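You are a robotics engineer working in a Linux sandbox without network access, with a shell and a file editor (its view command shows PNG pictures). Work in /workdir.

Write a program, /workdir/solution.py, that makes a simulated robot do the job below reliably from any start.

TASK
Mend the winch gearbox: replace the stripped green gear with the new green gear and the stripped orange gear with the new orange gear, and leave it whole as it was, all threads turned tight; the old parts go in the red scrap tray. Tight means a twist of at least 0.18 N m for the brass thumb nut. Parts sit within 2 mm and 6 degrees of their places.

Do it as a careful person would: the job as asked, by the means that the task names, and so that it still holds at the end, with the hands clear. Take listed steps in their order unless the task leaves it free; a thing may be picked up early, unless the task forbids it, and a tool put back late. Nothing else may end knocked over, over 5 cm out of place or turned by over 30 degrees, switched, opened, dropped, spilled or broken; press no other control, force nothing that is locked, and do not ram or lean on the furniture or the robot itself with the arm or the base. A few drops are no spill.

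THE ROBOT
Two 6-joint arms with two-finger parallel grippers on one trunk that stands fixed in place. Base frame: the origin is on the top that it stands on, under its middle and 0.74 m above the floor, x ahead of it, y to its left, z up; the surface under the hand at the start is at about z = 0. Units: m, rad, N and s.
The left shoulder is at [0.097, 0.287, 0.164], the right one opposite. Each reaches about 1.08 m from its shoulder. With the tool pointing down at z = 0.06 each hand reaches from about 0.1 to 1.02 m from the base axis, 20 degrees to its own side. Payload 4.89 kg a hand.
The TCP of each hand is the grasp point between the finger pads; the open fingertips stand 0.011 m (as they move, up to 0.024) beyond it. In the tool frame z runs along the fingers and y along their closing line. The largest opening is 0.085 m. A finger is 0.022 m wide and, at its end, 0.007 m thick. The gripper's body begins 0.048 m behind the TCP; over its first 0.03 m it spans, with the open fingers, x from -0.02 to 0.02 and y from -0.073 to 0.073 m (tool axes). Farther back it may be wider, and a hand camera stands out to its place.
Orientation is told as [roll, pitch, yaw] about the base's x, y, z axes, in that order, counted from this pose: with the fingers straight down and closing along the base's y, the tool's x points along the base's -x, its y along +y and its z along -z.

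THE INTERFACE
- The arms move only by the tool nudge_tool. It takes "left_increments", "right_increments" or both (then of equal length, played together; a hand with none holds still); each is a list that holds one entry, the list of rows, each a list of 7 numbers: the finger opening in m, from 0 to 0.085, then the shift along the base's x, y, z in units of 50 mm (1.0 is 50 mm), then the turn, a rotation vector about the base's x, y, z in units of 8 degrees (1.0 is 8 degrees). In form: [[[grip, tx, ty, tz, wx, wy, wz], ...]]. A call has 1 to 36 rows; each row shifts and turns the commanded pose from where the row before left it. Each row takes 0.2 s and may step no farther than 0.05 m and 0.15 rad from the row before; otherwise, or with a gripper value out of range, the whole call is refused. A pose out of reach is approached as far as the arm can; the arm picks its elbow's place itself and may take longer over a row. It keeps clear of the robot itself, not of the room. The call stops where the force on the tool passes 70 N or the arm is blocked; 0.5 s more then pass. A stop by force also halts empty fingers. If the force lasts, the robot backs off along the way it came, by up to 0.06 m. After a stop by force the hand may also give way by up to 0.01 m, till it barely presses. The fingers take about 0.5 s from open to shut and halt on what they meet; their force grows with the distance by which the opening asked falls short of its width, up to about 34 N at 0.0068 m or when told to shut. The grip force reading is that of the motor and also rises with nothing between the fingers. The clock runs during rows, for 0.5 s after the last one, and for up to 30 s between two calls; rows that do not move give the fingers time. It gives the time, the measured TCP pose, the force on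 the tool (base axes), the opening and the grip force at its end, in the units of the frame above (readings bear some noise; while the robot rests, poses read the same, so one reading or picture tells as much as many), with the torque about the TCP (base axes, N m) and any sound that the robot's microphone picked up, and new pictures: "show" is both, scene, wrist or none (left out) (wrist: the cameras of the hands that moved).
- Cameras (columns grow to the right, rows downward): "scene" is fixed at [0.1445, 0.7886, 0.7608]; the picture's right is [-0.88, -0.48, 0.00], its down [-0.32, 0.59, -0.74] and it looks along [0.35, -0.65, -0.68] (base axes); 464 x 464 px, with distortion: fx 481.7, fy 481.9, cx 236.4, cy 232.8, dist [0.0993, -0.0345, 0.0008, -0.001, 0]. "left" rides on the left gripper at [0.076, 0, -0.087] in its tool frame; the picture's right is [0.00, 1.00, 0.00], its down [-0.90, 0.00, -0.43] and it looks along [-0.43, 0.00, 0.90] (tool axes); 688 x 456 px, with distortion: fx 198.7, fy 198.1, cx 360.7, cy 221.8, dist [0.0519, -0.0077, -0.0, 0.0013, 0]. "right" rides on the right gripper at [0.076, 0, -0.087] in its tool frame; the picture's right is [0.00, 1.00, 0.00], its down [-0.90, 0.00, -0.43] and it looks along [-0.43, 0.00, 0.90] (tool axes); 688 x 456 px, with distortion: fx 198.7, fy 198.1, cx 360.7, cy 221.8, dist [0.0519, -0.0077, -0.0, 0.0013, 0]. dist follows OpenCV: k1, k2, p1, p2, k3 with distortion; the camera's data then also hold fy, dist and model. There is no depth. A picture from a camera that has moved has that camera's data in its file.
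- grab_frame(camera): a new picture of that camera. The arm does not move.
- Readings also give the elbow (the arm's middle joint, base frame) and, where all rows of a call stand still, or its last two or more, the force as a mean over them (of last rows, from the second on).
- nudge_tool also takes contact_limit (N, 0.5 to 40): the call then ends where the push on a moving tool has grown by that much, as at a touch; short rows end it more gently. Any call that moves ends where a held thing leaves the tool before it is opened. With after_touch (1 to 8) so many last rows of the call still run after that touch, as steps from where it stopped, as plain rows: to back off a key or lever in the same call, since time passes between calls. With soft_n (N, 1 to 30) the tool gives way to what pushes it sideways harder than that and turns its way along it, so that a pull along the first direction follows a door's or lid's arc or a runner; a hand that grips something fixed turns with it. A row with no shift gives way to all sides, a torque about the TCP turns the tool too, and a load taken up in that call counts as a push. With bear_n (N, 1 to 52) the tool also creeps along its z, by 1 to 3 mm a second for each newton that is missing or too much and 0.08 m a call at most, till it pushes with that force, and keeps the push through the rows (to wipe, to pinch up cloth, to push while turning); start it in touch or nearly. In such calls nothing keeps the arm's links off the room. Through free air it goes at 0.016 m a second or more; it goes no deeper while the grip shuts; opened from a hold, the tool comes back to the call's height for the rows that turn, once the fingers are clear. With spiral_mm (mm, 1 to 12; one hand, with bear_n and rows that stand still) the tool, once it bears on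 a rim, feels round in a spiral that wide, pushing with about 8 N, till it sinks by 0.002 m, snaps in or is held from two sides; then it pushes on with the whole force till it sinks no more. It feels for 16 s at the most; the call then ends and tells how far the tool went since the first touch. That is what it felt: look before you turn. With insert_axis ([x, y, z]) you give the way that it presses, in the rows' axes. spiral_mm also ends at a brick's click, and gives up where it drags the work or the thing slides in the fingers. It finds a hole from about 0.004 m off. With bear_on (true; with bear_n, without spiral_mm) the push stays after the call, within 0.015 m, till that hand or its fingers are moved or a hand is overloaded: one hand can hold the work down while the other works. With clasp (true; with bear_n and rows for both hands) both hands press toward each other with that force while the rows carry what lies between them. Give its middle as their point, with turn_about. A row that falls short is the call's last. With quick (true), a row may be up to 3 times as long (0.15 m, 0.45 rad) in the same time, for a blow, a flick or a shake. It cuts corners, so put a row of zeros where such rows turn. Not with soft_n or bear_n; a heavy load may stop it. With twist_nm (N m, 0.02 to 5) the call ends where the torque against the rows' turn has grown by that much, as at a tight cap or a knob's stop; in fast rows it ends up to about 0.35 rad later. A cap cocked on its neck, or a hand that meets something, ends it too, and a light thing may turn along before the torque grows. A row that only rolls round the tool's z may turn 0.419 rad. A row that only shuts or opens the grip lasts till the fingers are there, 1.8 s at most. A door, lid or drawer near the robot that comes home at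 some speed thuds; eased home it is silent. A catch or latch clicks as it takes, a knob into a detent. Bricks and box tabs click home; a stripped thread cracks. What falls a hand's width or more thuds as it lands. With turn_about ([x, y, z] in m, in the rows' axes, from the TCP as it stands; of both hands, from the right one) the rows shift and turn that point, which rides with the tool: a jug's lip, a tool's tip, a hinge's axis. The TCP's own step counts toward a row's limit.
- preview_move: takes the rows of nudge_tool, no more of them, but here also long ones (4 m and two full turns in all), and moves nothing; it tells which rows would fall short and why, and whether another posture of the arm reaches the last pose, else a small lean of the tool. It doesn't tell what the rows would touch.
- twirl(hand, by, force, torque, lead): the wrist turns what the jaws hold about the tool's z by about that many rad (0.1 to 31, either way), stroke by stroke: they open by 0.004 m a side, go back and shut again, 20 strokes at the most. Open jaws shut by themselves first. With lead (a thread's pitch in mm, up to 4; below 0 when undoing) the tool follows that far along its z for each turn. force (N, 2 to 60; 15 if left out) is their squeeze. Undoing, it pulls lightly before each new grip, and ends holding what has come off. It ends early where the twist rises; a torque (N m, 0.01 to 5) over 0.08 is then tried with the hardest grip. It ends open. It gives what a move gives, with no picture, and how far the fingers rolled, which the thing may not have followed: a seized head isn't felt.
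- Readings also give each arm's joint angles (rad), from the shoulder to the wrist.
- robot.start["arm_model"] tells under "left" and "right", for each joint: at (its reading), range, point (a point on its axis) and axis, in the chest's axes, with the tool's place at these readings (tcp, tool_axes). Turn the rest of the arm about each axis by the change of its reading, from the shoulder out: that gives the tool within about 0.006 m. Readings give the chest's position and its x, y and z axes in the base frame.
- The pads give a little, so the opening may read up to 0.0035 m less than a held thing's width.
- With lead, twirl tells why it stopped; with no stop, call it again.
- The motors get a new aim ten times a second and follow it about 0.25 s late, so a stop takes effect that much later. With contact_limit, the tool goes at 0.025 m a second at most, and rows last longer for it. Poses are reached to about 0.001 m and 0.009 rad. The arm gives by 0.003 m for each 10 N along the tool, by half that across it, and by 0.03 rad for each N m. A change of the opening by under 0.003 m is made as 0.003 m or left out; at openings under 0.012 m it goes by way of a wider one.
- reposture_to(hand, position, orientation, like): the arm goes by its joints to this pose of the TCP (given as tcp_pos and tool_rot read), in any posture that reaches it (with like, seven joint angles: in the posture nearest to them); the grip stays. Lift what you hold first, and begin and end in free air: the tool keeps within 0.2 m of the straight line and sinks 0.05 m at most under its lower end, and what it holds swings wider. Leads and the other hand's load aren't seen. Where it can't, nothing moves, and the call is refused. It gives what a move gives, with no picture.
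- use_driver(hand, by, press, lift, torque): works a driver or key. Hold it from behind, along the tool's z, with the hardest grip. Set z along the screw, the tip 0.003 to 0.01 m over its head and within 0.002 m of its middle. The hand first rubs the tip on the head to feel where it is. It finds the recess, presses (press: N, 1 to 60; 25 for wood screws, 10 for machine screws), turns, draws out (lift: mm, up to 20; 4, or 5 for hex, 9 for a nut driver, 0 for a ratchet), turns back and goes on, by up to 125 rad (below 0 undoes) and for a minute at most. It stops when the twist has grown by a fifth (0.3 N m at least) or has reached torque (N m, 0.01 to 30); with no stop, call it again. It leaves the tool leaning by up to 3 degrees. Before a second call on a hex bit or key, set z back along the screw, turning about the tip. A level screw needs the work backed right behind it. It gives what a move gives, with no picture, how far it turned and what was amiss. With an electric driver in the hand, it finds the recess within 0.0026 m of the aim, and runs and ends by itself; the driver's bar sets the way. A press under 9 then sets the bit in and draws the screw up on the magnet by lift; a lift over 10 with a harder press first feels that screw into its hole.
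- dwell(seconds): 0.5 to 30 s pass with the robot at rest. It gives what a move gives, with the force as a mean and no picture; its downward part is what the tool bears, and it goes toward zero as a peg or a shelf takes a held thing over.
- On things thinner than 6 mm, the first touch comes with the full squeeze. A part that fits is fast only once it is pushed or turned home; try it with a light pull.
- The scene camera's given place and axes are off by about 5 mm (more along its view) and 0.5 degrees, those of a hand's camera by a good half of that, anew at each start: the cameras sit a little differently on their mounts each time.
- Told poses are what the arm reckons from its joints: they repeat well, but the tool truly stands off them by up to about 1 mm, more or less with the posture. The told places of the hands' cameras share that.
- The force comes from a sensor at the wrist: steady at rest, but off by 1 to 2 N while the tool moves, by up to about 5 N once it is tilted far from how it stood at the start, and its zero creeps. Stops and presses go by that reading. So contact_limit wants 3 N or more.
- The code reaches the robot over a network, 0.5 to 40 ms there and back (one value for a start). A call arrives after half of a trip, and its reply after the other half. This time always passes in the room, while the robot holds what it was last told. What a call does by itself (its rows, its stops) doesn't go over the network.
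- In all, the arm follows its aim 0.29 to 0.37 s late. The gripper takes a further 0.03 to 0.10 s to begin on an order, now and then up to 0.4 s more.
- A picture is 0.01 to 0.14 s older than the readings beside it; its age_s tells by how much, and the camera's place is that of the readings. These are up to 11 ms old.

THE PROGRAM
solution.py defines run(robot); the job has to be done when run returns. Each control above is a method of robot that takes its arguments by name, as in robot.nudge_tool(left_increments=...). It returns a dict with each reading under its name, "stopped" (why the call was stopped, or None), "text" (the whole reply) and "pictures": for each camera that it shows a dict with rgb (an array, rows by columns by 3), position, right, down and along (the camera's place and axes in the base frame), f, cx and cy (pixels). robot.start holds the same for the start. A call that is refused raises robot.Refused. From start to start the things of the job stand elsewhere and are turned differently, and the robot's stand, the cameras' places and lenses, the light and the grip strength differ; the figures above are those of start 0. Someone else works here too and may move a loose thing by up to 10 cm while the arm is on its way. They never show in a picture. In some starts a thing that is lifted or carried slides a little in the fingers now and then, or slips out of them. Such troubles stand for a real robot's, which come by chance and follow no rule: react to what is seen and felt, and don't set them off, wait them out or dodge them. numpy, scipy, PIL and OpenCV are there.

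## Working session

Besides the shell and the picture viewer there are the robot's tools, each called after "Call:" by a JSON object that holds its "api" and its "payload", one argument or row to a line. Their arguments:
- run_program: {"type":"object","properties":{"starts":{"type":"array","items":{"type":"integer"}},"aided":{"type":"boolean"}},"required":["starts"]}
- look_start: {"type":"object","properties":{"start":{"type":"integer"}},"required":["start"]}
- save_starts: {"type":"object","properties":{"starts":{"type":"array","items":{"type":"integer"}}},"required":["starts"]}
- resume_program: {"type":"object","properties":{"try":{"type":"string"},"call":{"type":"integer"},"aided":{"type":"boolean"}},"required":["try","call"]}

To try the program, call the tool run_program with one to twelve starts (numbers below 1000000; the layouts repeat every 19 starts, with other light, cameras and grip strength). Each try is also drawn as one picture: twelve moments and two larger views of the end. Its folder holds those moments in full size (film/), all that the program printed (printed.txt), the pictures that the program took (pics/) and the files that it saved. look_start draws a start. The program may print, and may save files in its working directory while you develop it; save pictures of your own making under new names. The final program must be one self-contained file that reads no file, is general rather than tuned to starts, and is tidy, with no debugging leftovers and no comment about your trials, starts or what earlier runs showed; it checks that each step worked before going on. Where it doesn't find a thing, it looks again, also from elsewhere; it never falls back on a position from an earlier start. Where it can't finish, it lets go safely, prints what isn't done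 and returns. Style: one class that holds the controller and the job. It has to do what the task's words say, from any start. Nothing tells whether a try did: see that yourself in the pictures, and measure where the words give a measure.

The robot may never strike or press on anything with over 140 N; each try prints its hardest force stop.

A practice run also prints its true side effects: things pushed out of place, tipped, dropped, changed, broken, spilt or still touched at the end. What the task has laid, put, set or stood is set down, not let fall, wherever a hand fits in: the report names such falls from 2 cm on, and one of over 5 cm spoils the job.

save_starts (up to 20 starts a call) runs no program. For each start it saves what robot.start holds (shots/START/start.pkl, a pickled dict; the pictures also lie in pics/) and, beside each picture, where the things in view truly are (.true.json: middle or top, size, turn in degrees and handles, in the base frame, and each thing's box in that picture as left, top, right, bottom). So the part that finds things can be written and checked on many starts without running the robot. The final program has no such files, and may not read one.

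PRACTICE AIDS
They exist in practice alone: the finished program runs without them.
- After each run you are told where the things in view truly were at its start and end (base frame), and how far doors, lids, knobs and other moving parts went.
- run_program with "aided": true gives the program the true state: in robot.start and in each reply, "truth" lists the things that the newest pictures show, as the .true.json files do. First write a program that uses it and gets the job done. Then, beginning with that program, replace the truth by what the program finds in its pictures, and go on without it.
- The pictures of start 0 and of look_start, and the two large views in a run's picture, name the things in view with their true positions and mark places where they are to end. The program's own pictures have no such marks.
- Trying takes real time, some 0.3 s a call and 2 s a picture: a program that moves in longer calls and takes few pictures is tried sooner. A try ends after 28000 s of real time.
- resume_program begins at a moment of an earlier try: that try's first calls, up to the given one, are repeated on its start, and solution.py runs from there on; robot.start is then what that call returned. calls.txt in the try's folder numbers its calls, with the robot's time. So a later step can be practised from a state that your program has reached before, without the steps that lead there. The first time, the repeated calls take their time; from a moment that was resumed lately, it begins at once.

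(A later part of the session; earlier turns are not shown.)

```bash
cd /workdir; cat > dev/ev.sh <<'EOF'
#!/bin/sh
grep -B${3:-12} -A${4:-12} -m${5:-1} "$2" runs/$1/log.txt | cut -c1-${6:-170}
EOF
grep -h 'left the tool' -B1 runs/014_*/log.txt | cut -c1-150; for d in runs/014_*; do echo $d; awk '/^> slide_down/{p=1; printf "   %s %s %s:", $4,$5,$6; next} /^>/{if(p)print ""; p=0} p&&/^  #/{match($0,/\[[^|]*\|/); s=substr($0,RSTART+1,RLENGTH-3); split(s,a," "); match($0,/F \[[^]]*\]/); printf " %s%s z%s", ($5~/bear/?"B":""), ($0~/spiral/?"S":""), a[3]; f=substr($0,RSTART,RLENGTH); printf " %s;", f}' $d/log.txt; done | cut -c1-250
```

```text
  #365 t=589.2 l n1  [359.6 58.3 31.4 | -0.2 -0.1 90.1] F [-0.2, -0.6, 0.5] Mz 0.02 op 0.0119 35.7  
  #366 t=590.3 l n2  [359.3 58.5 71.3 | -0.2 -0.1 90.1] F [1.0, 0.5, 0.5] Mz -0.02 op 0.0 29.1 STOP stopped in row 2 (left hand): the held thing left 
--
  #223 t=444.2 l n1  [280.1 -16.5 96.9 | 0.2 0.0 90.1] F [-0.2, -0.3, -0.2] Mz 0.03 op 0.0121 34.7  
  #224 t=446.3 l n8 contac=10 [280.5 -16.9 119.4 | 0.2 0.0 90.1] F [-0.3, 0.5, -0.2] Mz -0.01 op 0.0 27.7 STOP stopped in row 8 (left hand): the held 
runs/014_start1
   new green gear:  z81.9 F [-0.2, 0.8, -0.7]; B z79.8 F [-0.5, 4.6, 1.3];  z73.9 F [0.3, 0.3, -0.1];
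   new orange gear:  z81.7 F [0.1, 0.0, 0.5];
   blue gear 0.049:  z87.6 F [-0.1, 0.1, 0.2]; B z87.5 F [-0.6, 0.2, 4.9];  z87.5 F [0.1, -0.3, 1.2]; B z84.9 F [-0.7, 0.3, -0.2];  z81.0 F [-0.7, 0.0, 1.5];
   bearing bar 0.066:  z97.6 F [-0.1, 0.2, -0.6];
   first nut 0.077:  z108.8 F [-0.7, 0.2, -1.5]; B z105.7 F [-0.3, 0.3, -0.3];  z102.8 F [-0.7, 0.0, 0.2];
   second nut 0.077:  z103.6 F [0.1, -0.6, 0.2];
runs/014_start10
   new green gear:  z114.5 F [0.5, 1.0, 0.0]; B z111.5 F [0.7, 0.7, 0.6];  z81.7 F [0.0, 1.2, 1.2]; B z81.6 F [0.3, 4.5, 6.0];  z81.0 F [0.2, 1.2, -0.5]; B z79.9 F [-0.1, 5.0, 5.4];  z73.7 F [-1.3, 3.7, 7.5];
   new orange gear:  z88.3 F [0.4, 1.1, -0.3]; B z88.1 F [0.1, 5.0, 8.1];  z87.9 F [0.8, 0.8, 1.5]; B z87.9 F [-0.1, 4.7, 3.7];  z81.6 F [-0.2, 5.0, 7.7];
   blue gear 0.049:  z108.3 F [0.6, 0.0, 0.3]; BS z83.2 F [0.2, -0.2, 0.2];  z83.2 F [0.0, -0.3, 0.2]; B z83.1 F [-1.1, 3.1, 10.0];  z82.8 F [0.5, 0.9, 0.9]; B z82.8 F [-0.5, 1.1, 5.7];  z82.8 F [-0.1, -0.1, 1.4]; B z82.8 F [0.1, 1.2, 5.0];  z82.8 F 
   bearing bar 0.066:  z97.6 F [1.1, 0.6, 0.8];
runs/014_start11
   new green gear:  z73.5 F [-0.4, 1.1, 0.9];
   new orange gear:  z89.0 F [1.1, 3.3, -0.8]; B z86.9 F [-0.1, 4.2, 2.2];  z82.1 F [-0.5, 0.8, 1.2];
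   blue gear 0.049:  z104.0 F [0.1, 0.6, 0.2]; B z100.8 F [0.6, 0.9, 0.1];  z89.6 F [-0.2, 1.4, 0.4]; B z86.7 F [0.9, 3.9, 1.4];  z81.0 F [0.4, 0.8, 0.9];
   bearing bar 0.066:  z98.1 F [-0.1, -0.2, 0.8];
   first nut 0.077:  z103.0 F [-0.7, 0.6, 3.3];
   second nut 0.077:  z109.8 F [-1.1, 0.5, -0.3]; BS z103.7 F [-0.4, -0.1, 1.6];  z103.7 F [-1.3, 1.3, 5.8];
runs/014_start12
   new green gear:  z73.1 F [-1.1, 0.1, 0.3];
   new orange gear:  z113.2 F [-1.2, -0.1, -0.7]; B z109.4 F [-1.5, 1.1, 0.5];  z88.9 F [-1.1, 0.6, 0.4]; B z87.0 F [-2.0, 3.6, 1.3];  z81.6 F [-1.0, 0.6, 0.8];
   blue gear 0.049:  z104.9 F [-1.1, -0.2, -0.1]; B z101.3 F [-1.7, 1.4, -0.4];  z90.4 F [-1.5, 0.3, 0.5]; B z90.4 F [-3.4, 4.6, 5.8];  z90.1 F [-1.3, 0.3, -1.3]; B z87.0 F [-2.7, 4.1, 1.4];  z81.8 F [-1.7, 0.8, 0.2];
   bearing bar 0.066:  z97.2 F [-1.6, 1.9, 4.4];
   first nut 0.077:  z109.6 F [-1.9, 0.5, -0.5]; BS z103.4 F [-1.1, -0.1, 1.0];  z103.4 F [-2.0, 0.8, 5.9];
   second nut 0.077:  z102.8 F [-1.3, -0.7, 1.1];
runs/014_start2
runs/014_start3
   new green gear:  z72.7 F [-0.5, 1.8, -0.2];
   new orange gear:  z88.7 F [0.3, 1.3, -0.3]; B z85.1 F [0.0, 4.2, 0.4];  z81.7 F [-0.3, 1.6, -0.6];
   blue gear 0.049:  z95.6 F [0.0, 1.6, -2.0]; B z94.1 F [-1.4, 6.8, 6.4];  z92.8 F [-1.0, 0.9, -3.5]; B z90.9 F [-1.5, 2.3, 6.1];  z90.4 F [-0.6, 0.6, -1.5]; B z90.3 F [-1.5, 3.0, 8.1];  z88.2 F [0.2, -0.7, -3.6]; B z83.3 F [-0.3, 1.6, -0.2];  z83.3
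   bearing bar 0.066:  z115.0 F [0.0, 2.3, -3.0]; B z111.4 F [-0.5, 5.1, -0.4];  z99.5 F [-0.7, 1.5, -2.2]; B z97.2 F [-1.9, 7.7, 5.5];  z97.1 F [-0.4, 1.1, -0.7];
   first nut 0.077:  z109.1 F [-1.2, 1.2, -2.1]; BS z103.0 F [1.1, 0.4, -0.6];  z103.0 F [0.0, 1.4, 2.0];
   second nut 0.077:  z109.4 F [0.0, 1.2, 0.0]; BS z101.4 F [0.5, 1.0, -0.1];  z101.4 F [0.3, 1.0, -0.4];
runs/014_start4
   new green gear:  z105.5 F [0.9, 0.8, -0.2]; B z102.8 F [0.4, 3.3, 1.3];  z73.2 F [0.2, 1.4, 1.1];
   new orange gear:  z88.5 F [-0.4, 0.0, 1.7]; B z88.5 F [0.1, 0.4, 3.8];  z88.4 F [0.4, 0.4, 1.6]; B z88.4 F [-0.8, 0.5, 3.9];  z88.3 F [-0.4, 0.5, 1.4]; B z87.1 F [0.3, 0.1, 1.7];  z81.6 F [0.5, 0.4, 0.8];
   blue gear 0.049:  z104.6 F [0.1, 0.6, 0.3]; B z101.9 F [0.3, 0.1, 0.3];  z81.3 F [-0.1, -0.2, 0.8];
   bearing bar 0.066:  z97.4 F [1.1, -0.1, 2.7];
   first nut 0.077:  z103.3 F [0.6, -0.1, 0.9];
   second nut 0.077:  z102.3 F [0.6, 0.1, 0.9];
runs/014_start5
   new green gear:  z72.1 F [-0.2, -0.7, 0.3];
   new orange gear:  z88.1 F [0.1, -0.1, 1.3]; B z86.7 F [0.2, 3.0, 2.6];  z81.2 F [0.1, 3.9, 6.3];
   blue gear 0.049:  z80.1 F [0.2, -0.4, 0.6];
   bearing bar 0.066:  z97.2 F [0.1, 1.0, 2.5];
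   first nut 0.077:  z102.7 F [0.3, 0.2, 3.7];
   second nut 0.077:  z109.6 F [-0.1, -0.9, -0.8]; BS z104.0 F [0.7, -2.1, 1.1];  z104.0 F [-0.4, -0.5, 5.4];
runs/014_start6
   new green gear:  z80.5 F [0.0, 0.5, 0.0]; B z78.3 F [0.7, 1.0, 0.9];  z74.2 F [0.8, 0.0, 0.9];
   new orange gear:  z88.6 F [-0.5, 0.2, 0.8]; B z88.5 F [-1.0, 1.2, 5.5];  z88.4 F [0.2, 0.6, 1.2]; B z88.4 F [-0.6, 0.5, 3.4];  z88.3 F [-0.2, 0.4, 1.5]; B z87.3 F [0.1, 0.4, 0.6];  z81.6 F [0.4, 0.0, 1.0];
   blue gear 0.049:  z105.6 F [0.4, -0.2, -0.1]; BS z82.1 F [0.2, 0.1, 1.2];  z82.1 F [0.3, -0.1, 0.5];
   bearing bar 0.066:  z96.7 F [0.3, 0.4, 3.0];
runs/014_start7
   new green gear:  z114.1 F [-0.6, -0.1, -0.8]; B z110.5 F [-1.0, 0.2, -0.3];  z72.8 F [-0.6, 0.0, 0.2];
   new orange gear:  z88.4 F [-0.7, -0.4, 0.6]; B z88.4 F [-1.3, 0.5, 5.4];  z88.3 F [-0.4, -0.4, 0.9]; B z85.9 F [-0.4, -0.4, -0.2];  z81.4 F [-1.5, 1.2, 3.8];
   blue gear 0.049:  z80.9 F [-0.6, -0.1, 0.1];
   bearing bar 0.066:  z115.1 F [-0.2, 0.2, -1.4]; B z112.0 F [0.7, 1.3, -0.3];  z97.4 F [-0.2, -0.2, 0.2];
   first nut 0.077:  z109.3 F [-1.1, 2.0, -1.8]; BS z103.2 F [-1.3, 0.4, 0.0];  z103.2 F [-1.7, 0.9, 2.6];
   second nut 0.077:  z103.3 F [-1.0, -0.5, 0.2];
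runs/014_start8
   new green gear:  z114.2 F [0.8, 0.8, -0.8]; B z111.6 F [1.7, 3.8, 1.2];  z73.3 F [0.6, 0.2, 0.9];
   new orange gear:  z114.4 F [0.3, -0.6, -0.3]; BS z81.8 F [0.3, -0.4, 0.7];  z81.8 F [-0.7, 0.9, 5.6];
   blue gear 0.049:  z105.9 F [0.7, -0.4, -0.6]; BS z88.3 F [1.3, -0.5, 1.2];  z88.2 F [1.4, -0.4, 0.8]; B z88.2 F [-0.1, 0.6, 5.3];  z88.0 F [0.8, 0.0, 0.8]; B z87.9 F [-0.3, 1.6, 7.5];  z87.6 F [1.4, -0.1, -0.1]; B z85.4 F [0.4, 0.2, 2.2];  z82.1 F
   bearing bar 0.066:  z97.2 F [1.0, -0.3, 1.0];
runs/014_start9
   new green gear:  z73.2 F [0.0, 3.2, 3.9];
   new orange gear:  z88.4 F [0.5, 0.8, 0.9]; B z88.2 F [2.0, 2.7, 1.5];  z80.9 F [0.4, 1.2, 0.4];
   blue gear 0.049:  z87.7 F [1.6, 0.4, 0.4]; B z86.6 F [0.1, 0.7, 2.2];  z81.6 F [0.2, 0.2, 0.9];
   bearing bar 0.066:  z97.6 F [-0.3, 1.2, 3.7];
   first nut 0.077:  z110.1 F [-1.1, 0.5, -0.2]; BS z104.0 F [-0.1, -0.2, 0.3];  z104.0 F [-1.3, 0.8, 5.4];
   second nut 0.077:  z102.5 F [0.0, 1.0, 2.6];
```

```bash
cd /workdir; ls; ls dev; wc -l dev/main.py; sed -n 1,330p dev/main.py
```

```text
dev
log.txt
pics
runs
shots
solution.py
start0
base.py
build.sh
ev.sh
geo.py
main.py
mont.py
rec.py
t_cal.py
t_parts.py
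t_survey.py
tab.py
vis.py
vw.py
922 dev/main.py
"""Mends the winch gearbox: takes it apart, scraps the stripped gears, fits the new ones and builds it up again.

The left hand does the job by its own camera, which it first calibrates on the gearbox. The right hand only
fetches parts that lie too close to the left arm's foot.

A pose is [x, y, z, tilt about x, tilt about y, spin]. A part's origin is the middle of its underside. A hand's
x points away from its camera, its y along the closing line and its z up the fingers. The gearbox's origin is on
the table under the middle of the bar, with x toward the motor's end.

InterruptedError means that a step went wrong and may be tried again, RuntimeError that the job cannot go on.
"""
from types import SimpleNamespace

import cv2
import numpy as np
from scipy.optimize import least_squares
from scipy.spatial.transform import Rotation


def frame(pose):
    """The 4x4 matrix of a pose."""
    matrix = np.eye(4)
    matrix[:3, :3] = (Rotation.from_rotvec([pose[3], pose[4], 0]) * Rotation.from_rotvec([0, 0, pose[5]])).as_matrix()
    matrix[:3, 3] = pose[:3]
    return matrix


def pose_of(matrix):
    """The pose of a 4x4 matrix."""
    axis = np.cross([0, 0, 1], matrix[:3, 2])
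    tilt = axis * np.arctan2(np.linalg.norm(axis), matrix[2, 2]) / max(np.linalg.norm(axis), 1e-12)
    level = Rotation.from_rotvec(-tilt).as_matrix() @ matrix[:3, :3]
    return np.r_[matrix[:3, 3], tilt[:2], np.arctan2(level[1, 0], level[0, 0])]


def at(x=0.0, y=0.0, z=0.0, spin=0.0):
    """An upright pose, or a change of pose."""
    return np.array([x, y, z, 0.0, 0.0, spin])


def apply(matrix, points):
    return np.asarray(points) @ matrix[:3, :3].T + matrix[:3, 3]


def distance(a, b):
    """The distance between two poses or points, seen from above."""
    return np.hypot(a[0] - b[0], a[1] - b[1])


def grid(xs, ys, z=0.0):
    return np.stack(np.broadcast_arrays(np.asarray(xs)[:, None], np.asarray(ys), z), -1)


def edge(corners, tint, count, wall=0.0):
    """Outline rows (point, outward normal, height of the wall below, tint) along a line with the face on its left."""
    corners = np.asarray(corners, float)
    lengths = np.r_[0, np.cumsum(np.linalg.norm(np.diff(corners, axis=0), axis=1))]
    along = (np.arange(count) + 0.5) / count * lengths[-1]
    points = np.column_stack([np.interp(along, lengths, corners[:, k]) for k in range(3)])
    normals = np.cross(np.diff(corners, axis=0)[np.searchsorted(lengths, along) - 1], [0, 0, 1])
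    normals /= np.linalg.norm(normals, axis=1, keepdims=True)
    return np.column_stack([points, normals, np.full(count, wall), np.tile(tint, (count, 1))])


def circle(x, y, z, radius, tint, count, wall=0.0):
    reach = radius / np.cos(np.pi / count)
    corners = [[x + reach * np.cos(a), y + reach * np.sin(a), z] for a in np.linspace(0, 2 * np.pi, count + 1)]
    return edge(corners, tint, count, wall)


def rectangle(x0, x1, y0, y1, z, tint, count, wall=0.0):
    return edge([[x0, y0, z], [x1, y0, z], [x1, y1, z], [x0, y1, z], [x0, y0, z]], tint, count, wall)


def gear_outline(tint, height):
    tooth = [(-0.334, 0.0214), (-0.142, 0.0253), (0.142, 0.0253), (0.334, 0.0214)]
    corners = [[r * np.cos((k + share) * TOOTH_ANGLE), r * np.sin((k + share) * TOOTH_ANGLE), 0.008]
               for k in range(24) for share, r in tooth]
    return np.vstack([edge(corners + corners[:1], tint, 240), circle(0, 0, height, 0.0033, -tint, 12)])


# The robot.
SIDES = {"left": 1, "right": -1}
FEET = {"left": np.array([0.06, 0.42]), "right": np.array([0.06, -0.42])}
FOOT_ROOM = 0.275
WRIST_OFFSET = 0.134
WIDE_OPEN = 0.085
LOOKOUTS = [at(0.33, 0.0, 0.42), at(0.30, 0.15, 0.42, -0.8), at(0.30, -0.15, 0.42, 0.8), at(0.42, 0.0, 0.42)]
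TABLE = grid(np.arange(0.03, 0.66, 0.002), np.arange(-0.6, 0.6, 0.002))

# Tints weigh red, green and blue so that a face comes out brighter than what lies around it.
LIGHT = np.array([1.0, 1.0, 1.0]) / 3
DARK = np.array([-1.0, 0.0, 0.0])
RED = np.array([0.7, -0.7, 0.0])
GREEN = np.array([-0.72, 1.0, -0.28])
ORANGE = np.array([1.0, -0.5, -0.5])
BLUE = np.array([-0.6, -0.3, 0.6])
BRASS = np.array([0.0, 1.0, -1.0])

# The ranges of log(red / green) and log(blue / green), counted from the table's own colour.
COLOURS = {
    "wood": ((-0.12, 0.12), (-0.16, 0.16)),
    "green": ((-9.0, -0.38), (-9.0, 0.25)),
    "orange": ((0.22, 1.0), (-9.0, -0.18)),
    "blue": ((-9.0, -0.35), (0.62, 9.0)),
    "brass": ((-0.15, 0.18), (-9.0, -0.16)),
    "steel": ((-0.33, -0.08), (0.2, 0.55)),
}

# The gearbox and its parts.
TOOTH_ANGLE = 2 * np.pi / 24
STUD, GREEN_SHAFT, ORANGE_SHAFT, BLUE_SHAFT = 0.0893, 0.0231, -0.0131, -0.0493
PLATE_MIDDLE = at(y=0.012)
PLATE = np.vstack([rectangle(-0.1172, 0.1172, -0.0398, 0.0637, 0.008, DARK, 120, 0.008)]
                  + [circle(x, y, 0.0094, 0.004, LIGHT, 8) for x in (-0.1074, 0.1074) for y in (-0.03, 0.054)])
CLOSED_TOP = np.vstack([circle(x, 0, 0.086, 0.0122, BRASS, 28, 0.0101) for x in (-STUD, STUD)]
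                       + [circle(x, 0, 0.086, 0.0032, -LIGHT, 10) for x in (-STUD, STUD)]
                       + [edge([[-s * 0.075, -s * 0.0149, 0.0706], [s * 0.075, -s * 0.0149, 0.0706]], -BRASS, 24, 0.0046)
                          for s in (-1, 1)])
NUT = np.vstack([circle(0, 0, 0.015, 0.0122, BRASS, 36, 0.0101), circle(0, 0, 0.015, 0.0032, -LIGHT, 16)])
BAR = np.vstack([rectangle(-0.1033, 0.1033, -0.0149, 0.0149, 0.0045, -BRASS, 90, 0.0045),
                 rectangle(0.0325, 0.0631, -0.006, 0.006, 0.02, DARK, 20, 0.015)]
                + [circle(x, 0, 0.0045, 0.0036, BRASS - LIGHT, 10)
                   for x in (-STUD, BLUE_SHAFT, ORANGE_SHAFT, GREEN_SHAFT, STUD)])
THREAD_TOP = 0.077
STROKE = np.radians(84)
STROKE_RISE = 0.001 * STROKE / (2 * np.pi)
ENOUGH_TWIST, WANTED_TWIST = 0.20, 0.25

# The scrap tray, and the leaflet that leans back from its origin, the middle of its lower edge.
TRAY_HALF, TRAY_RIM, TRAY_FLOOR = np.array([0.085, 0.06]), 0.03, 0.004
TRAY = rectangle(-TRAY_HALF[0], TRAY_HALF[0], -TRAY_HALF[1], TRAY_HALF[1], TRAY_RIM, RED, 48, TRAY_RIM)
LEAFLET_HALF, LEAFLET_TOP, LEAFLET_LEAN = 0.21, 0.265, 0.51
LEAFLET = edge([[z * LEAFLET_LEAN, s * LEAFLET_HALF, z] for s, z in ((1, 0.1), (1, 0), (-1, 0), (-1, 0.1))], -BRASS, 36)


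def new_part(name, kind, colour, outline, half, height, width, hold, seat, pin_top, sound=True):
    """half and height give its size, width and hold the opening and the hand's pose on it, seat its place in the gearbox."""
    return SimpleNamespace(name=name, kind=kind, colour=colour, outline=outline, half=np.array(half), height=height,
                           width=width, hold=hold, seat=seat, pin_top=pin_top, sound=sound, pose=None, grasp=None)


def new_gear(name, colour, sound=True):
    tint, height, width, hold, shaft, foot = {
        "green": (GREEN, 0.034, 0.013, 0.0425, GREEN_SHAFT, 0.031),
        "orange": (ORANGE, 0.025, 0.013, 0.0415, ORANGE_SHAFT, 0.040),
        "blue": (BLUE, 0.016, 0.029, 0.0325, BLUE_SHAFT, 0.049),
    }[colour]
    return new_part(name, "gear", colour, gear_outline(tint, height), (0.0255, 0.0255), height, width, at(z=hold),
                    at(shaft, 0, foot, np.pi), 0.074, sound)


def new_nut(name, stud):
    return new_part(name, "nut", "brass", NUT, (0.0125, 0.0125), 0.015, 0.025, at(z=0.0265),
                    at(stud, 0, 0.071, np.pi), 0.084)


def new_bar(name):
    return new_part(name, "bar", "steel", BAR, (0.1033, 0.015), 0.02, 0.012, at(0.0478, 0, 0.0315), at(z=0.066), 0.084)


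def finger_tip(opening):
    """The fingertips' z in the hand."""
    return -np.interp(opening, [0.025, 0.052, 0.085], [0.0237, 0.0205, 0.0107])


class GearboxMender:
    def __init__(self, robot):
        self.robot, self.reading = robot, robot.start
        self.hand = self.aim = self.grip = self.held = None
        self.eyes, self.overview = {}, None
        self.gearbox = self.tray = self.leaflet = None
        self.taken_spots, self.taken_slots = [], []
        self.nuts = [new_nut("the first nut", STUD), new_nut("the second nut", -STUD)]
        self.bar = new_bar("the bearing bar")
        self.blue = new_gear("the blue gear", "blue")
        self.old_gears = [new_gear(f"the stripped {colour} gear", colour, sound=False) for colour in ("orange", "green")]
        self.new_gears = [new_gear(f"the new {colour} gear", colour) for colour in ("green", "orange")]
        self.parts = [*self.nuts, self.bar, self.blue, *self.old_gears, *self.new_gears]

    # ---- Moving the working hand ----

    def read(self, name):
        return np.asarray(self.reading[f"{self.hand}_{name}"])

    def unwound(self, pose):
        """The same pose of the hand, with its spin counted within the wrist's range."""
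        x, y = pose[:2] - FEET[self.hand]
        middle = np.arctan2(y, x) + SIDES[self.hand] * np.arcsin(min(WRIST_OFFSET / np.hypot(x, y), 1))
        return np.r_[pose[:5], middle + (pose[5] - middle + np.pi) % (2 * np.pi) - np.pi]

    def tool(self):
        """The hand's measured pose."""
        matrix = frame(at(*self.read("tcp_pos")))
        matrix[:3, :3] = Rotation.from_euler("xyz", self.read("tool_rot")).as_matrix()
        return self.unwound(pose_of(matrix))

    def rows(self, waypoints, step, turn):
        """The increments that lead from the present aim through (pose, opening) waypoints."""
        rows, here = [], self.aim
        for pose, grip in waypoints:
            count = int(max(np.linalg.norm((pose - here)[:3]) / step, np.linalg.norm((pose - here)[3:]) / turn)) + 1
            frames = [frame(between) for between in np.linspace(here, pose, count + 1)]
            for a, b in zip(frames, frames[1:]):
                turned = Rotation.from_matrix(b[:3, :3] @ a[:3, :3].T).as_rotvec(degrees=True)
                rows.append(np.r_[grip, (b[:3, 3] - a[:3, 3]) / 0.05, turned / 8].tolist())
            here = pose
        return rows

    def play(self, waypoints, step=0.04, turn=0.13, **options):
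        """Goes through (pose, opening) waypoints and tells whether the move was stopped."""
        rows = self.rows(waypoints, step, turn)
        for first in range(0, len(rows), 36):
            self.reading = self.robot.nudge_tool(**{f"{self.hand}_increments": [rows[first:first + 36]]}, **options)
            if self.reading["stopped"]:
                break
        stopped = self.reading["stopped"] or ""
        goal, self.grip = waypoints[-1]
        miss = self.tool() - goal
        if stopped or "bear_n" in options or np.linalg.norm(miss[:3]) > 0.003 or np.linalg.norm(miss[3:]) > 0.03:
            self.aim = goal + miss
        else:
            self.aim = goal + at(*miss[:3] / 2)
        if self.held and ("left the tool" in stopped or self.read("opening") < self.held.width - 0.005):
            part, self.held = self.held, None
            part.pose = self.carried(part) * [1, 1, 0, 0, 0, 1]
            raise InterruptedError(f"{part.name} slipped out of the fingers")
        return bool(stopped)

    def move(self, *poses, **options):
        return self.play([(pose, self.grip) for pose in poses], **options)

        self.play([(self.aim, opening)])

    def touch(self, rise, force=5):
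        """Goes straight up or down, slowly, and tells whether that met resistance."""
        return self.move(self.aim + at(z=rise), step=0.003, contact_limit=force)

    def settle(self, goal):
        """Sinks onto a pose in short steps that take up the joints' play."""
        for above in (0.006, 0.004, 0.002, 0.0):
            miss = (self.tool() - self.aim) * [1, 1, 0, 0, 0, 1]
            self.move(goal + at(z=above) - miss)

    def take_hand(self, hand):
        self.hand = hand
        self.aim, self.grip = self.tool(), WIDE_OPEN

    def swing(self):
        """The way of the working arm round its own foot, from beside the work to where it is out of the other's way."""
        angles = SIDES[self.hand] * np.radians([0, 35, 70, 105, 140])
        return [at(*FEET[self.hand] + 0.36 * np.array([np.cos(angle), np.sin(angle)]), z, angle)
                for angle, z in zip(angles, np.linspace(0.42, 0.6, len(angles)))]

    def change_to(self, hand):
        """Swings the working arm away and the other one in."""
        self.travel(self.swing()[0], WIDE_OPEN)
        blocked = self.move(*self.swing()[1:])
        self.take_hand(hand)
        if blocked or self.move(*self.swing()[-2::-1]):
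            raise RuntimeError("an arm is blocked")
        if hand not in self.eyes:
            self.calibrate(self.first_look())

    # ---- Keeping clear of things ----

    def ground(self, points, margin, without=None):
        """The height of what is known to stand within a margin of each point."""
        blocks = [(frame(part.pose), part.half, part.pose[2] + part.height)
                  for part in self.parts if part.pose is not None and part is not self.held and part is not without]
        if self.gearbox is not None:
            blocks += [(self.gearbox @ frame(PLATE_MIDDLE), (0.118, 0.052), 0.04), (self.gearbox, (0.1, 0.012), 0.085)]
        if self.tray is not None:
            blocks.append((frame(self.tray), TRAY_HALF, TRAY_RIM))
        heights = np.zeros(points.shape[:-1])
        for matrix, half, top in blocks:
            inside = np.all(np.abs(apply(np.linalg.inv(matrix), points)[..., :2]) < np.add(half, margin), -1)
            heights = np.maximum(heights, inside * top)
        if self.leaflet is not None:
            local = apply(np.linalg.inv(self.leaflet), points)
            face = np.clip((local[..., 0] + margin) / LEAFLET_LEAN, 0, LEAFLET_TOP)
            heights = np.maximum(heights, (np.abs(local[..., 1]) < LEAFLET_HALF + margin) * face)
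        return heights

    @staticmethod
    def footprint(part):
        xs, ys = (np.linspace(-half, half, int(half / 0.008) + 2) for half in part.half)
        return grid(xs, ys).reshape(-1, 3)

    def clearance(self, pose, opening, margin, load=None, without=None):
        """How far the hand at a pose, with its load, stays above the things below it."""
        tip, half = finger_tip(opening), opening / 2
        corners = [(0.011, half + 0.007, tip), (0.014, half + 0.02, 0.01), (0.02, half + 0.035, 0.03),
                   (0.02, 0.075, 0.048), (0.045, 0.045, 0.08), (0.07, 0.07, 0.2)]
        points = [(a * x, b * y, z) for x, y, z in corners for a in (-1, 1) for b in (-1, 1)]
        points += [(0, 0, tip), (-0.06, 0, 0.065), (-0.1, -0.025, 0.07), (-0.1, 0.025, 0.07)]
        if load:
            points = np.vstack([points, apply(frame(load.grasp), self.footprint(load))])
        points = apply(frame(pose), points)
        return np.min(points[:, 2] - self.ground(points, margin, without))

    def route(self, goal, opening):
        """Poses that lead to the goal round the arm's foot and over all that stands in the way."""
        count = int(max(distance(self.aim, goal) / 0.025, abs(goal[5] - self.aim[5]) / 0.12)) + 2
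        path = np.linspace(self.aim, goal, count)
        outward = path[1:-1, :2] - FEET[self.hand]
        path[1:-1, :2] += outward * np.maximum(FOOT_ROOM / np.linalg.norm(outward, axis=1, keepdims=True) - 1, 0)
        if distance(self.aim, goal) > 0.005 or count > 2:
            width = self.held.width if self.held else opening
            lowest = path[:, 2] + [0.015 - self.clearance(pose, width, 0.015, self.held) for pose in path]
            slope = 0.025 * np.abs(np.subtract.outer(np.arange(count), np.arange(count)))
            path[:, 2] = np.maximum(path[:, 2], np.max(lowest - slope, axis=1))
        return [np.r_[self.aim[:2], path[0, 2], self.aim[3:]], *path[1:], goal]

    def travel(self, goal, opening=None):
        goal = self.unwound(goal)
        opening = self.grip if opening is None else opening
        first, *rest = self.route(goal, opening)
        stopped = self.play([(first, self.grip)] + [(pose, opening) for pose in rest])
        if stopped or np.linalg.norm((self.tool() - goal)[:3]) > 0.01:
            raise InterruptedError("the hand did not get to where it was sent")

    def reachable(self, goal):
        if distance(goal, FEET[self.hand]) < FOOT_ROOM:
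            return False
        goal = self.unwound(goal)
        way = self.route(goal + at(z=0.04), self.grip)
        rows = self.rows([(pose, self.grip) for pose in way[::len(way) // 30 + 1] + [goal]], 1.0, 1.0)
        return "every row is in reach" in self.robot.preview_move(**{f"{self.hand}_increments": [rows]})
```

```bash
cd /workdir; sed -n 330,660p dev/main.py
```

```text
        return "every row is in reach" in self.robot.preview_move(**{f"{self.hand}_increments": [rows]})

    # ---- Seeing ----

    def look(self):
        """A picture of the working hand's camera, its colours counted from the table's."""
        self.move(self.aim)
        picture = self.robot.grab_frame(camera=self.hand)["pictures"][self.hand]
        view = SimpleNamespace(rgb=cv2.GaussianBlur(picture["rgb"].astype(np.float32), (0, 0), 0.6), lens=picture,
                               hand=frame(self.tool()), opening=self.read("opening"), eye=self.eyes.get(self.hand))
        if view.eye is None:
            camera = frame(at(*picture["position"]))
            axes = np.column_stack([picture["right"], picture["down"], picture["along"]])
            camera[:3, :3] = Rotation.from_matrix(axes).as_matrix()
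            view.eye = self.eyes[self.hand] = SimpleNamespace(mount=np.linalg.inv(view.hand) @ camera)
            view.eye.white = np.median(self.sample(view, self.project(view, TABLE[30:200:4, 100:500:4])), axis=(0, 1))
        view.rgb /= view.eye.white
        return view

    @staticmethod
    def project(view, points, mount=None):
        camera = view.hand @ (view.eye.mount if mount is None else mount)
        local = (points - camera[:3, 3]) @ camera[:3, :3]
        depth = np.maximum(local[..., 2], 1e-3)
        x, y = local[..., 0] / depth, local[..., 1] / depth
        r2 = np.minimum(x * x + y * y, 6.0)
        k1, k2, p1, p2, k3 = view.lens["dist"]
        radial = 1 + r2 * (k1 + r2 * (k2 + r2 * k3))
        u = x * radial + 2 * p1 * x * y + p2 * (r2 + 2 * x * x)
        v = y * radial + p1 * (r2 + 2 * y * y) + 2 * p2 * x * y
        return np.stack([view.lens["f"] * u + view.lens["cx"], view.lens["fy"] * v + view.lens["cy"]], -1)

    @staticmethod
    def sample(view, pixels):
        return cv2.remap(view.rgb, pixels.astype(np.float32), None, cv2.INTER_LINEAR, borderMode=cv2.BORDER_REPLICATE)

    def visible(self, view, points):
        """Which points lie inside the picture and not behind the gripper."""
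        pixels = self.project(view, points)
        seen = np.all((pixels > 3) & (pixels < np.array(view.rgb.shape[1::-1]) - 4), -1)
        eye = view.eye.mount[:3, 3]
        ray = apply(np.linalg.inv(view.hand), points) - eye
        for side in (-0.012, 0.012):
            share = (side - eye[0]) / np.maximum(ray[..., 0], 1e-6)
            y = np.abs(eye[1] + share * ray[..., 1]) - view.opening / 2
            z = eye[2] + share * ray[..., 2] - finger_tip(view.opening)
            finger = (z > -0.002) & (y > -0.001) & (y < 0.012 + 1.1 * z)
            seen &= (share > 1) | ~(finger | (z > 0.055))
        return seen

    def shows(self, view, points, colour):
        """Which points of a grid are seen in a colour, leaving out what is printed on the leaflet."""
        red, green, blue = np.moveaxis(np.log(self.sample(view, self.project(view, points)) + 0.04), -1, 0)
        seen = self.visible(view, points)
        for ratio, (low, high) in zip((red - green, blue - green), COLOURS[colour]):
            seen &= (low < ratio) & (ratio < high)
        local = np.linalg.inv(self.leaflet)
        eye, ends = apply(local @ view.hand, view.eye.mount[:3, 3]), apply(local, points)
        before, behind = eye @ [-1, 0, LEAFLET_LEAN], ends @ [1, 0, -LEAFLET_LEAN] + 0.005
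        crossing = eye[1] + (ends[..., 1] - eye[1]) * before / np.maximum(before + behind, 1e-6)
        return seen & ~((behind > 0) & (np.abs(crossing) < LEAFLET_HALF + 0.005))

    @staticmethod
    def silhouette(view, outline, matrix):
        """The outline's points in its own frame, moved to the foot of every wall that faces the camera."""
        eye = apply(np.linalg.inv(matrix) @ view.hand, view.eye.mount[:3, 3])
        facing = np.sum((eye - outline[:, :3]) * outline[:, 3:6], 1) > 0
        return outline[:, :3] - np.outer(facing * outline[:, 6], [0, 0, 1])

    def scan(self, view, outline, poses, reach, step, parent=np.eye(4)):
        """Shifts the outline about each pose; gives the best share of it that lies on edges of its tint, and where."""
        axes = [np.arange(-int(r / step), int(r / step) + 1) * step for r in reach]
        shifts = np.stack(np.meshgrid(*axes), -1).reshape(-1, 3)
        best = (-np.inf, None)
        for pose in poses:
            matrix = parent @ frame(pose)
            points = apply(matrix, self.silhouette(view, outline, matrix)) + (shifts @ parent[:3, :3].T)[:, None]
            across = step * outline[:, 3:6] @ matrix[:3, :3].T
            inside, outside = (self.sample(view, self.project(view, points + side * across)) for side in (-1, 1))
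            votes = np.clip(np.sum((inside - outside) * outline[:, 7:], -1) / 0.15, -1, 1)
            seen = self.visible(view, points)
            scores = np.sum(votes * seen, 1) / np.maximum(seen.sum(1), 0.4 * len(outline))
            if scores.max() > best[0]:
                best = (scores.max(), pose + at(*shifts[scores.argmax()]))
        return best

    def edges(self, view, outline, matrix, reach):
        """The outline's points that have an edge of their tint within some pixels, with its normal and its place."""
        local = self.silhouette(view, outline, matrix)
        points = apply(matrix, local)
        pixels = self.project(view, points)
        outward = outline[:, 3:6] @ matrix[:3, :3].T
        along = self.project(view, points + 1e-4 * np.cross(matrix[:3, 2], outward)) - pixels
        normals = along[:, ::-1] * [1, -1] / np.linalg.norm(along, axis=1, keepdims=True)
        normals *= np.sign(np.sum(normals * (self.project(view, points + 1e-4 * outward) - pixels), 1))[:, None]
        offsets = np.arange(-reach - 1, reach + 1.01, 0.5)
        profile = self.sample(view, pixels[:, None] + offsets[:, None] * normals[:, None])
        drop = profile[:, :-2] - profile[:, 2:]
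        strength = np.linalg.norm(drop, axis=2)
        left, middle, right = strength[:, :-2], strength[:, 1:-1], strength[:, 2:]
        tinted = np.sum(drop[:, 1:-1] * outline[:, None, 7:], 2) > 0.008
        usable = (middle > left) & (middle >= right) & (middle > 0.03) & tinted
        offsets = offsets[2:-2] + 0.25 * (right - left) / np.maximum(2 * middle - left - right, 1e-9)
        merit = usable * np.sqrt(middle) * np.exp(-0.5 * (offsets / reach) ** 2)
        rows, best = np.arange(len(points)), merit.argmax(1)
        keep = usable[rows, best] & self.visible(view, points)
        return local[keep], normals[keep], (pixels + offsets[rows, best, None] * normals)[keep]

    def fit(self, views, outline, pose, slack, parent=np.eye(4), mount_slack=np.zeros(6), reaches=(3, 2, 1.5)):
        """Draws the outline onto the views' edges; gives the share of it that matches them, and its pose.

        The slacks tell how far the pose and the camera's mount may be off; a mount with slack is corrected too.
        """
        eye, slack = views[0].eye, np.r_[slack, mount_slack]
        free, first_mount = slack > 0, eye.mount

        def unpack(values):
            change = np.zeros(12)
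            change[free] = values * slack[free]
            return pose + change[:6], first_mount @ frame(change[6:])

        def misses(values):
            tried, mount = unpack(values)
            matrix = parent @ frame(tried)
            return np.concatenate([np.sum((self.project(view, apply(matrix, local), mount) - pixels) * normals, 1)
                                   for view, (local, normals, pixels) in zip(views, found)] + [values / 2])

        values, fitted = np.zeros(free.sum()), pose
        for reach in reaches:
            found = [self.edges(view, outline, parent @ frame(fitted), reach) for view in views]
            values = least_squares(misses, values, loss="cauchy", f_scale=reach / 4, max_nfev=15).x
            fitted, eye.mount = unpack(values)
        seen = sum(self.visible(view, apply(parent @ frame(fitted), outline[:, :3])).sum() for view in views)
        return np.sum(np.abs(misses(values)[:-len(values)]) < 0.6) / max(seen, len(outline) / 4), fitted

    # ---- Finding things ----

    def look_out(self):
        """Views of the whole table, from one place after another."""
        for lookout in LOOKOUTS:
            self.travel(lookout, None if self.held else WIDE_OPEN)
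            yield self.look()

    def first_look(self):
        """Finds the leaflet and the gearbox, and gives the view that shows them."""
        for view in self.look_out():
            if self.find_leaflet(view) and (self.gearbox is not None or self.find_gearbox(view)):
                return view
        raise RuntimeError("the gearbox and its leaflet were not found")

    def find_leaflet(self, view):
        poses = [at(0.48, spin=spin) for spin in np.radians(np.arange(-40, 41, 4))]
        score, pose = self.scan(view, LEAFLET, poses, (0.2, 0.35, 0), 0.01)
        if score > 0.5:
            self.leaflet = frame(self.fit([view], LEAFLET, pose, at(0.01, 0.01, 0, 0.05))[1])
        return self.leaflet is not None

    def find_gearbox(self, view):
        poses = [at(0.33, spin=spin) for spin in np.radians(np.arange(0, 180, 6))]
        _, middle = self.scan(view, rectangle(-0.118, 0.118, -0.052, 0.052, 0.006, DARK, 24), poses, (0.2, 0.35, 0), 0.01)
        poses = [pose_of(frame(middle + at(spin=spin)) @ frame(-PLATE_MIDDLE))
                 for spin in np.radians(np.add.outer([0, 180], [-4, -2, 0, 2, 4])).flat]
        whole = np.vstack([PLATE, CLOSED_TOP])
        score, pose = self.scan(view, whole[::2], poses, (0.012, 0.012, 0), 0.003)
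        if score > 0.65:
            self.gearbox = frame(self.fit([view], whole, pose, at(0.01, 0.01, 0, 0.05))[1])
        return self.gearbox is not None

    def calibrate(self, overview):
        """Looks at the gearbox from all sides; corrects the camera's mount by that, and gives the gearbox's pose."""
        whole = all(nut.pose is None or self.on_pin(nut) for nut in self.nuts)
        outline = np.vstack([PLATE, CLOSED_TOP]) if whole else PLATE
        views, pose = [overview], pose_of(self.gearbox)
        for x, z, spin in ((0, 0.25, -90), (0.09, 0.13, 0), (-0.03, 0.13, 0), (-0.09, 0.13, 180), (0.09, 0.13, 180)):
            self.travel(pose_of(self.gearbox @ frame(at(x, 0, z, np.radians(spin)))))
            views.append(self.look())
        for count, reaches in ((2, (4, 3, 2)), (len(views), (10, 7, 5, 3, 2, 1.5))):
            quality, pose = self.fit(views[:count], outline, pose, at(0.01, 0.01, 0, 0.05),
                                     mount_slack=[0.004] * 3 + [0.005] * 3, reaches=reaches)
        if quality < 0.6:
            raise RuntimeError("the pictures of the gearbox do not agree")
        return pose

    def find_tray(self, view):
        """Looks for the tray, near its last place if it has one."""
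        if self.tray is None:
            middle, reach, spins = at(0.32), (0.22, 0.55, 0), np.arange(0, 180, 6)
        else:
            middle, reach, spins = self.tray, (0.13, 0.13, 0), np.arange(-48, 49, 6)
        score, pose = self.scan(view, TRAY, [middle + at(spin=spin) for spin in np.radians(spins)], reach, 0.008)
        if score > 0.6:
            self.tray = self.fit([view], TRAY, pose, at(0.01, 0.01, 0, 0.05), reaches=(8, 5, 3, 2))[1]
        return score > 0.6

    def seat(self, part, foot=None):
        """The part's pose on its pin: at home, or with its underside at some height."""
        pose = pose_of(self.gearbox @ frame(part.seat))
        return pose if foot is None else np.r_[pose[:2], foot, pose[3:]]

    def on_pin(self, part):
        return part.pose is not None and distance(part.pose, self.seat(part)) < 0.006

    def in_tray(self, part):
        return bool(np.all(np.abs(apply(np.linalg.inv(frame(self.tray)), part.pose[:3])[:2]) < TRAY_HALF - 0.02))

    @staticmethod
    def phases(part, pose):
        """The pose with each of the turns that look different on a gear."""
        return [pose + at(spin=k / 6 * TOOTH_ANGLE) for k in range(6 if part.kind == "gear" else 1)]

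    @staticmethod
    def convincing(part, quality):
        return quality > (0.55 if part.sound else 0.25)

    def spot(self, view, part):
        """Takes the patch of the part's colour that fits it best as its rough place; tells whether there is one."""
        points = TABLE + [0, 0, 0.008]
        mask = cv2.morphologyEx(self.shows(view, points, part.colour).astype(np.uint8), cv2.MORPH_CLOSE, np.ones((3, 3)))
        _, _, stats, middles = cv2.connectedComponentsWithStats(mask)
        eye = apply(view.hand, view.eye.mount[:3, 3])
        others = [other.pose[:3] for other in self.parts
                  if other is not part and other.colour == part.colour and other.pose is not None]
        others = [eye + (place - eye) * eye[2] / (eye[2] - place[2]) for place in others]
        places = []
        for area, (column, row) in zip(stats[1:, cv2.CC_STAT_AREA], middles[1:]):
            place = points[round(row), round(column)]
            share = area * 0.002 ** 2 / (np.pi * part.half.prod())
            on_plate = np.all(np.abs(apply(np.linalg.inv(self.gearbox @ frame(PLATE_MIDDLE)), place)[:2]) < (0.118, 0.052))
            if 0.35 < share < 3 and not on_plate and all(distance(place, other) > 0.03 for other in others):
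                places.append((abs(np.log(share)), *place[:2]))
        if places:
            part.pose = at(*min(places)[1:])
            if part.kind == "bar":
                poses = [part.pose + at(spin=spin) for spin in np.radians(np.arange(0, 360, 4))]
                part.pose = self.scan(view, part.outline[::2], poses, (0.05, 0.05, 0), 0.004)[1]
        return bool(places)

    def search(self, part):
        if not any(self.spot(view, part) for view in self.look_out()):
            raise RuntimeError(f"{part.name} was not found")

    def measure(self, view, part):
        """Measures a part that stands near its expected pose; tells whether it does."""
        poses = self.phases(part, part.pose)
        if part.kind == "bar":
            poses = [part.pose + at(spin=spin) for spin in np.radians(np.arange(-6, 7))]
        _, pose = self.scan(view, part.outline[::2], poses, (0.012, 0.012, 0), 0.001)
        quality, pose = self.fit([view], part.outline, pose, at(0.003, 0.003, 0, 0.05))
        if self.convincing(part, quality):
            part.pose = pose
        return self.convincing(part, quality)

    def measure_on_pin(self, part):
        """Looks at the part's pin from above and measures how high the part sits; tells whether it is there."""
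        expected = part.pose[2] if part.pose[2] > part.seat[2] else part.seat[2]
        self.travel(self.holding(part, self.seat(part, expected + 0.04)), part.width + 0.018)
        view, span = self.look(), (part.pin_top - part.seat[2]) / 2
        poses = self.phases(part, self.seat(part, part.seat[2] + span))
        _, pose = self.scan(view, part.outline[::2], poses, (0, 0, span + 0.001), 0.001)
        quality, pose = self.fit([view], part.outline, pose, at(0, 0, 0.003, 0.05 * (part.kind == "gear")))
        if self.convincing(part, quality):
            part.pose = self.seat(part, pose[2])
        elif not self.spot(view, part):
            self.search(part)
        return self.convincing(part, quality)

    def inspect(self, part):
        """Measures how the held part sits in the fingers."""
        view = self.look()
        _, pose = self.scan(view, part.outline[::2], self.phases(part, part.grasp), (0.006, 0.001, 0), 0.001, view.hand)
        quality, pose = self.fit([view], part.outline, pose, at(0.003, 0.003, 0, 0.05), view.hand)
        _, slid = self.fit([view], part.outline, pose, [0.003, 0.003, 0.003, 0, 0.1, 0.05], view.hand)
        if abs(slid[2] - pose[2]) > 0.002 or abs(slid[4] - pose[4]) > 0.05:
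            pose = slid
        if self.convincing(part, quality):
            part.grasp = pose

    # ---- Handling parts ----

    def holding(self, part, pose, turn=0.0):
        """The hand's pose for a fresh grip on a part that has this pose."""
        return self.unwound(pose_of(frame(pose) @ frame(part.hold + at(spin=turn))))

    def carrying(self, part, pose):
        """The hand's pose that gives the held part this pose; of a round part the spin is taken as the hand's."""
        grasp = part.grasp if part.kind == "bar" else part.grasp * [1, 1, 1, 1, 1, 0]
        return self.unwound(pose_of(frame(pose) @ np.linalg.inv(frame(grasp))))

    def carried(self, part):
        """The held part's pose."""
        return pose_of(frame(self.tool()) @ frame(part.grasp))

    def choose_grip(self, part):
        """The hand's pose on a loose part that is in reach and clear of the things around it, or None."""
        if part.kind == "bar":
            grips = [self.holding(part, part.pose, turn) for turn in (0, np.pi)]
        else:
            turns = np.radians(sorted(range(-165, 181, 15), key=abs))
            grips = [self.holding(part, np.r_[part.pose[:5], self.seat(part)[5]], turn) for turn in turns]
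        for margin in (0.015, 0.005, 0.0):
            for grip in grips:
                if self.clearance(grip, part.width + 0.02, margin, without=part) > 0 and self.reachable(grip):
                    return grip
        return None

    def go_round(self, part, grip):
        """Lowers the open fingers to either side of the part."""
        self.settle(grip + at(z=0.02))
        if self.touch(grip[2] - self.aim[2]):
            self.move(self.aim + at(z=0.03))
            raise InterruptedError(f"the fingers met something on their way down to {part.name}")

    def close_on(self, part, grip):
        self.set_grip(0.0)
        if abs(self.read("opening") - part.width) > 0.003:
            self.set_grip(part.width + 0.018)
            self.move(self.aim + at(z=0.03))
            raise InterruptedError(f"the fingers did not get hold of {part.name}")
        self.held, part.grasp = part, pose_of(np.linalg.inv(frame(grip)) @ frame(part.pose))

    def take(self, part, grip):
        self.go_round(part, grip)
        self.close_on(part, grip)

    def let_go(self):
        part, self.held = self.held, None
        part.pose = self.carried(part) * [1, 1, 1, 0, 0, 1]
        self.set_grip(part.width + 0.018)
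        self.move(self.aim + at(z=0.04))

    def pick_up(self, part):
```

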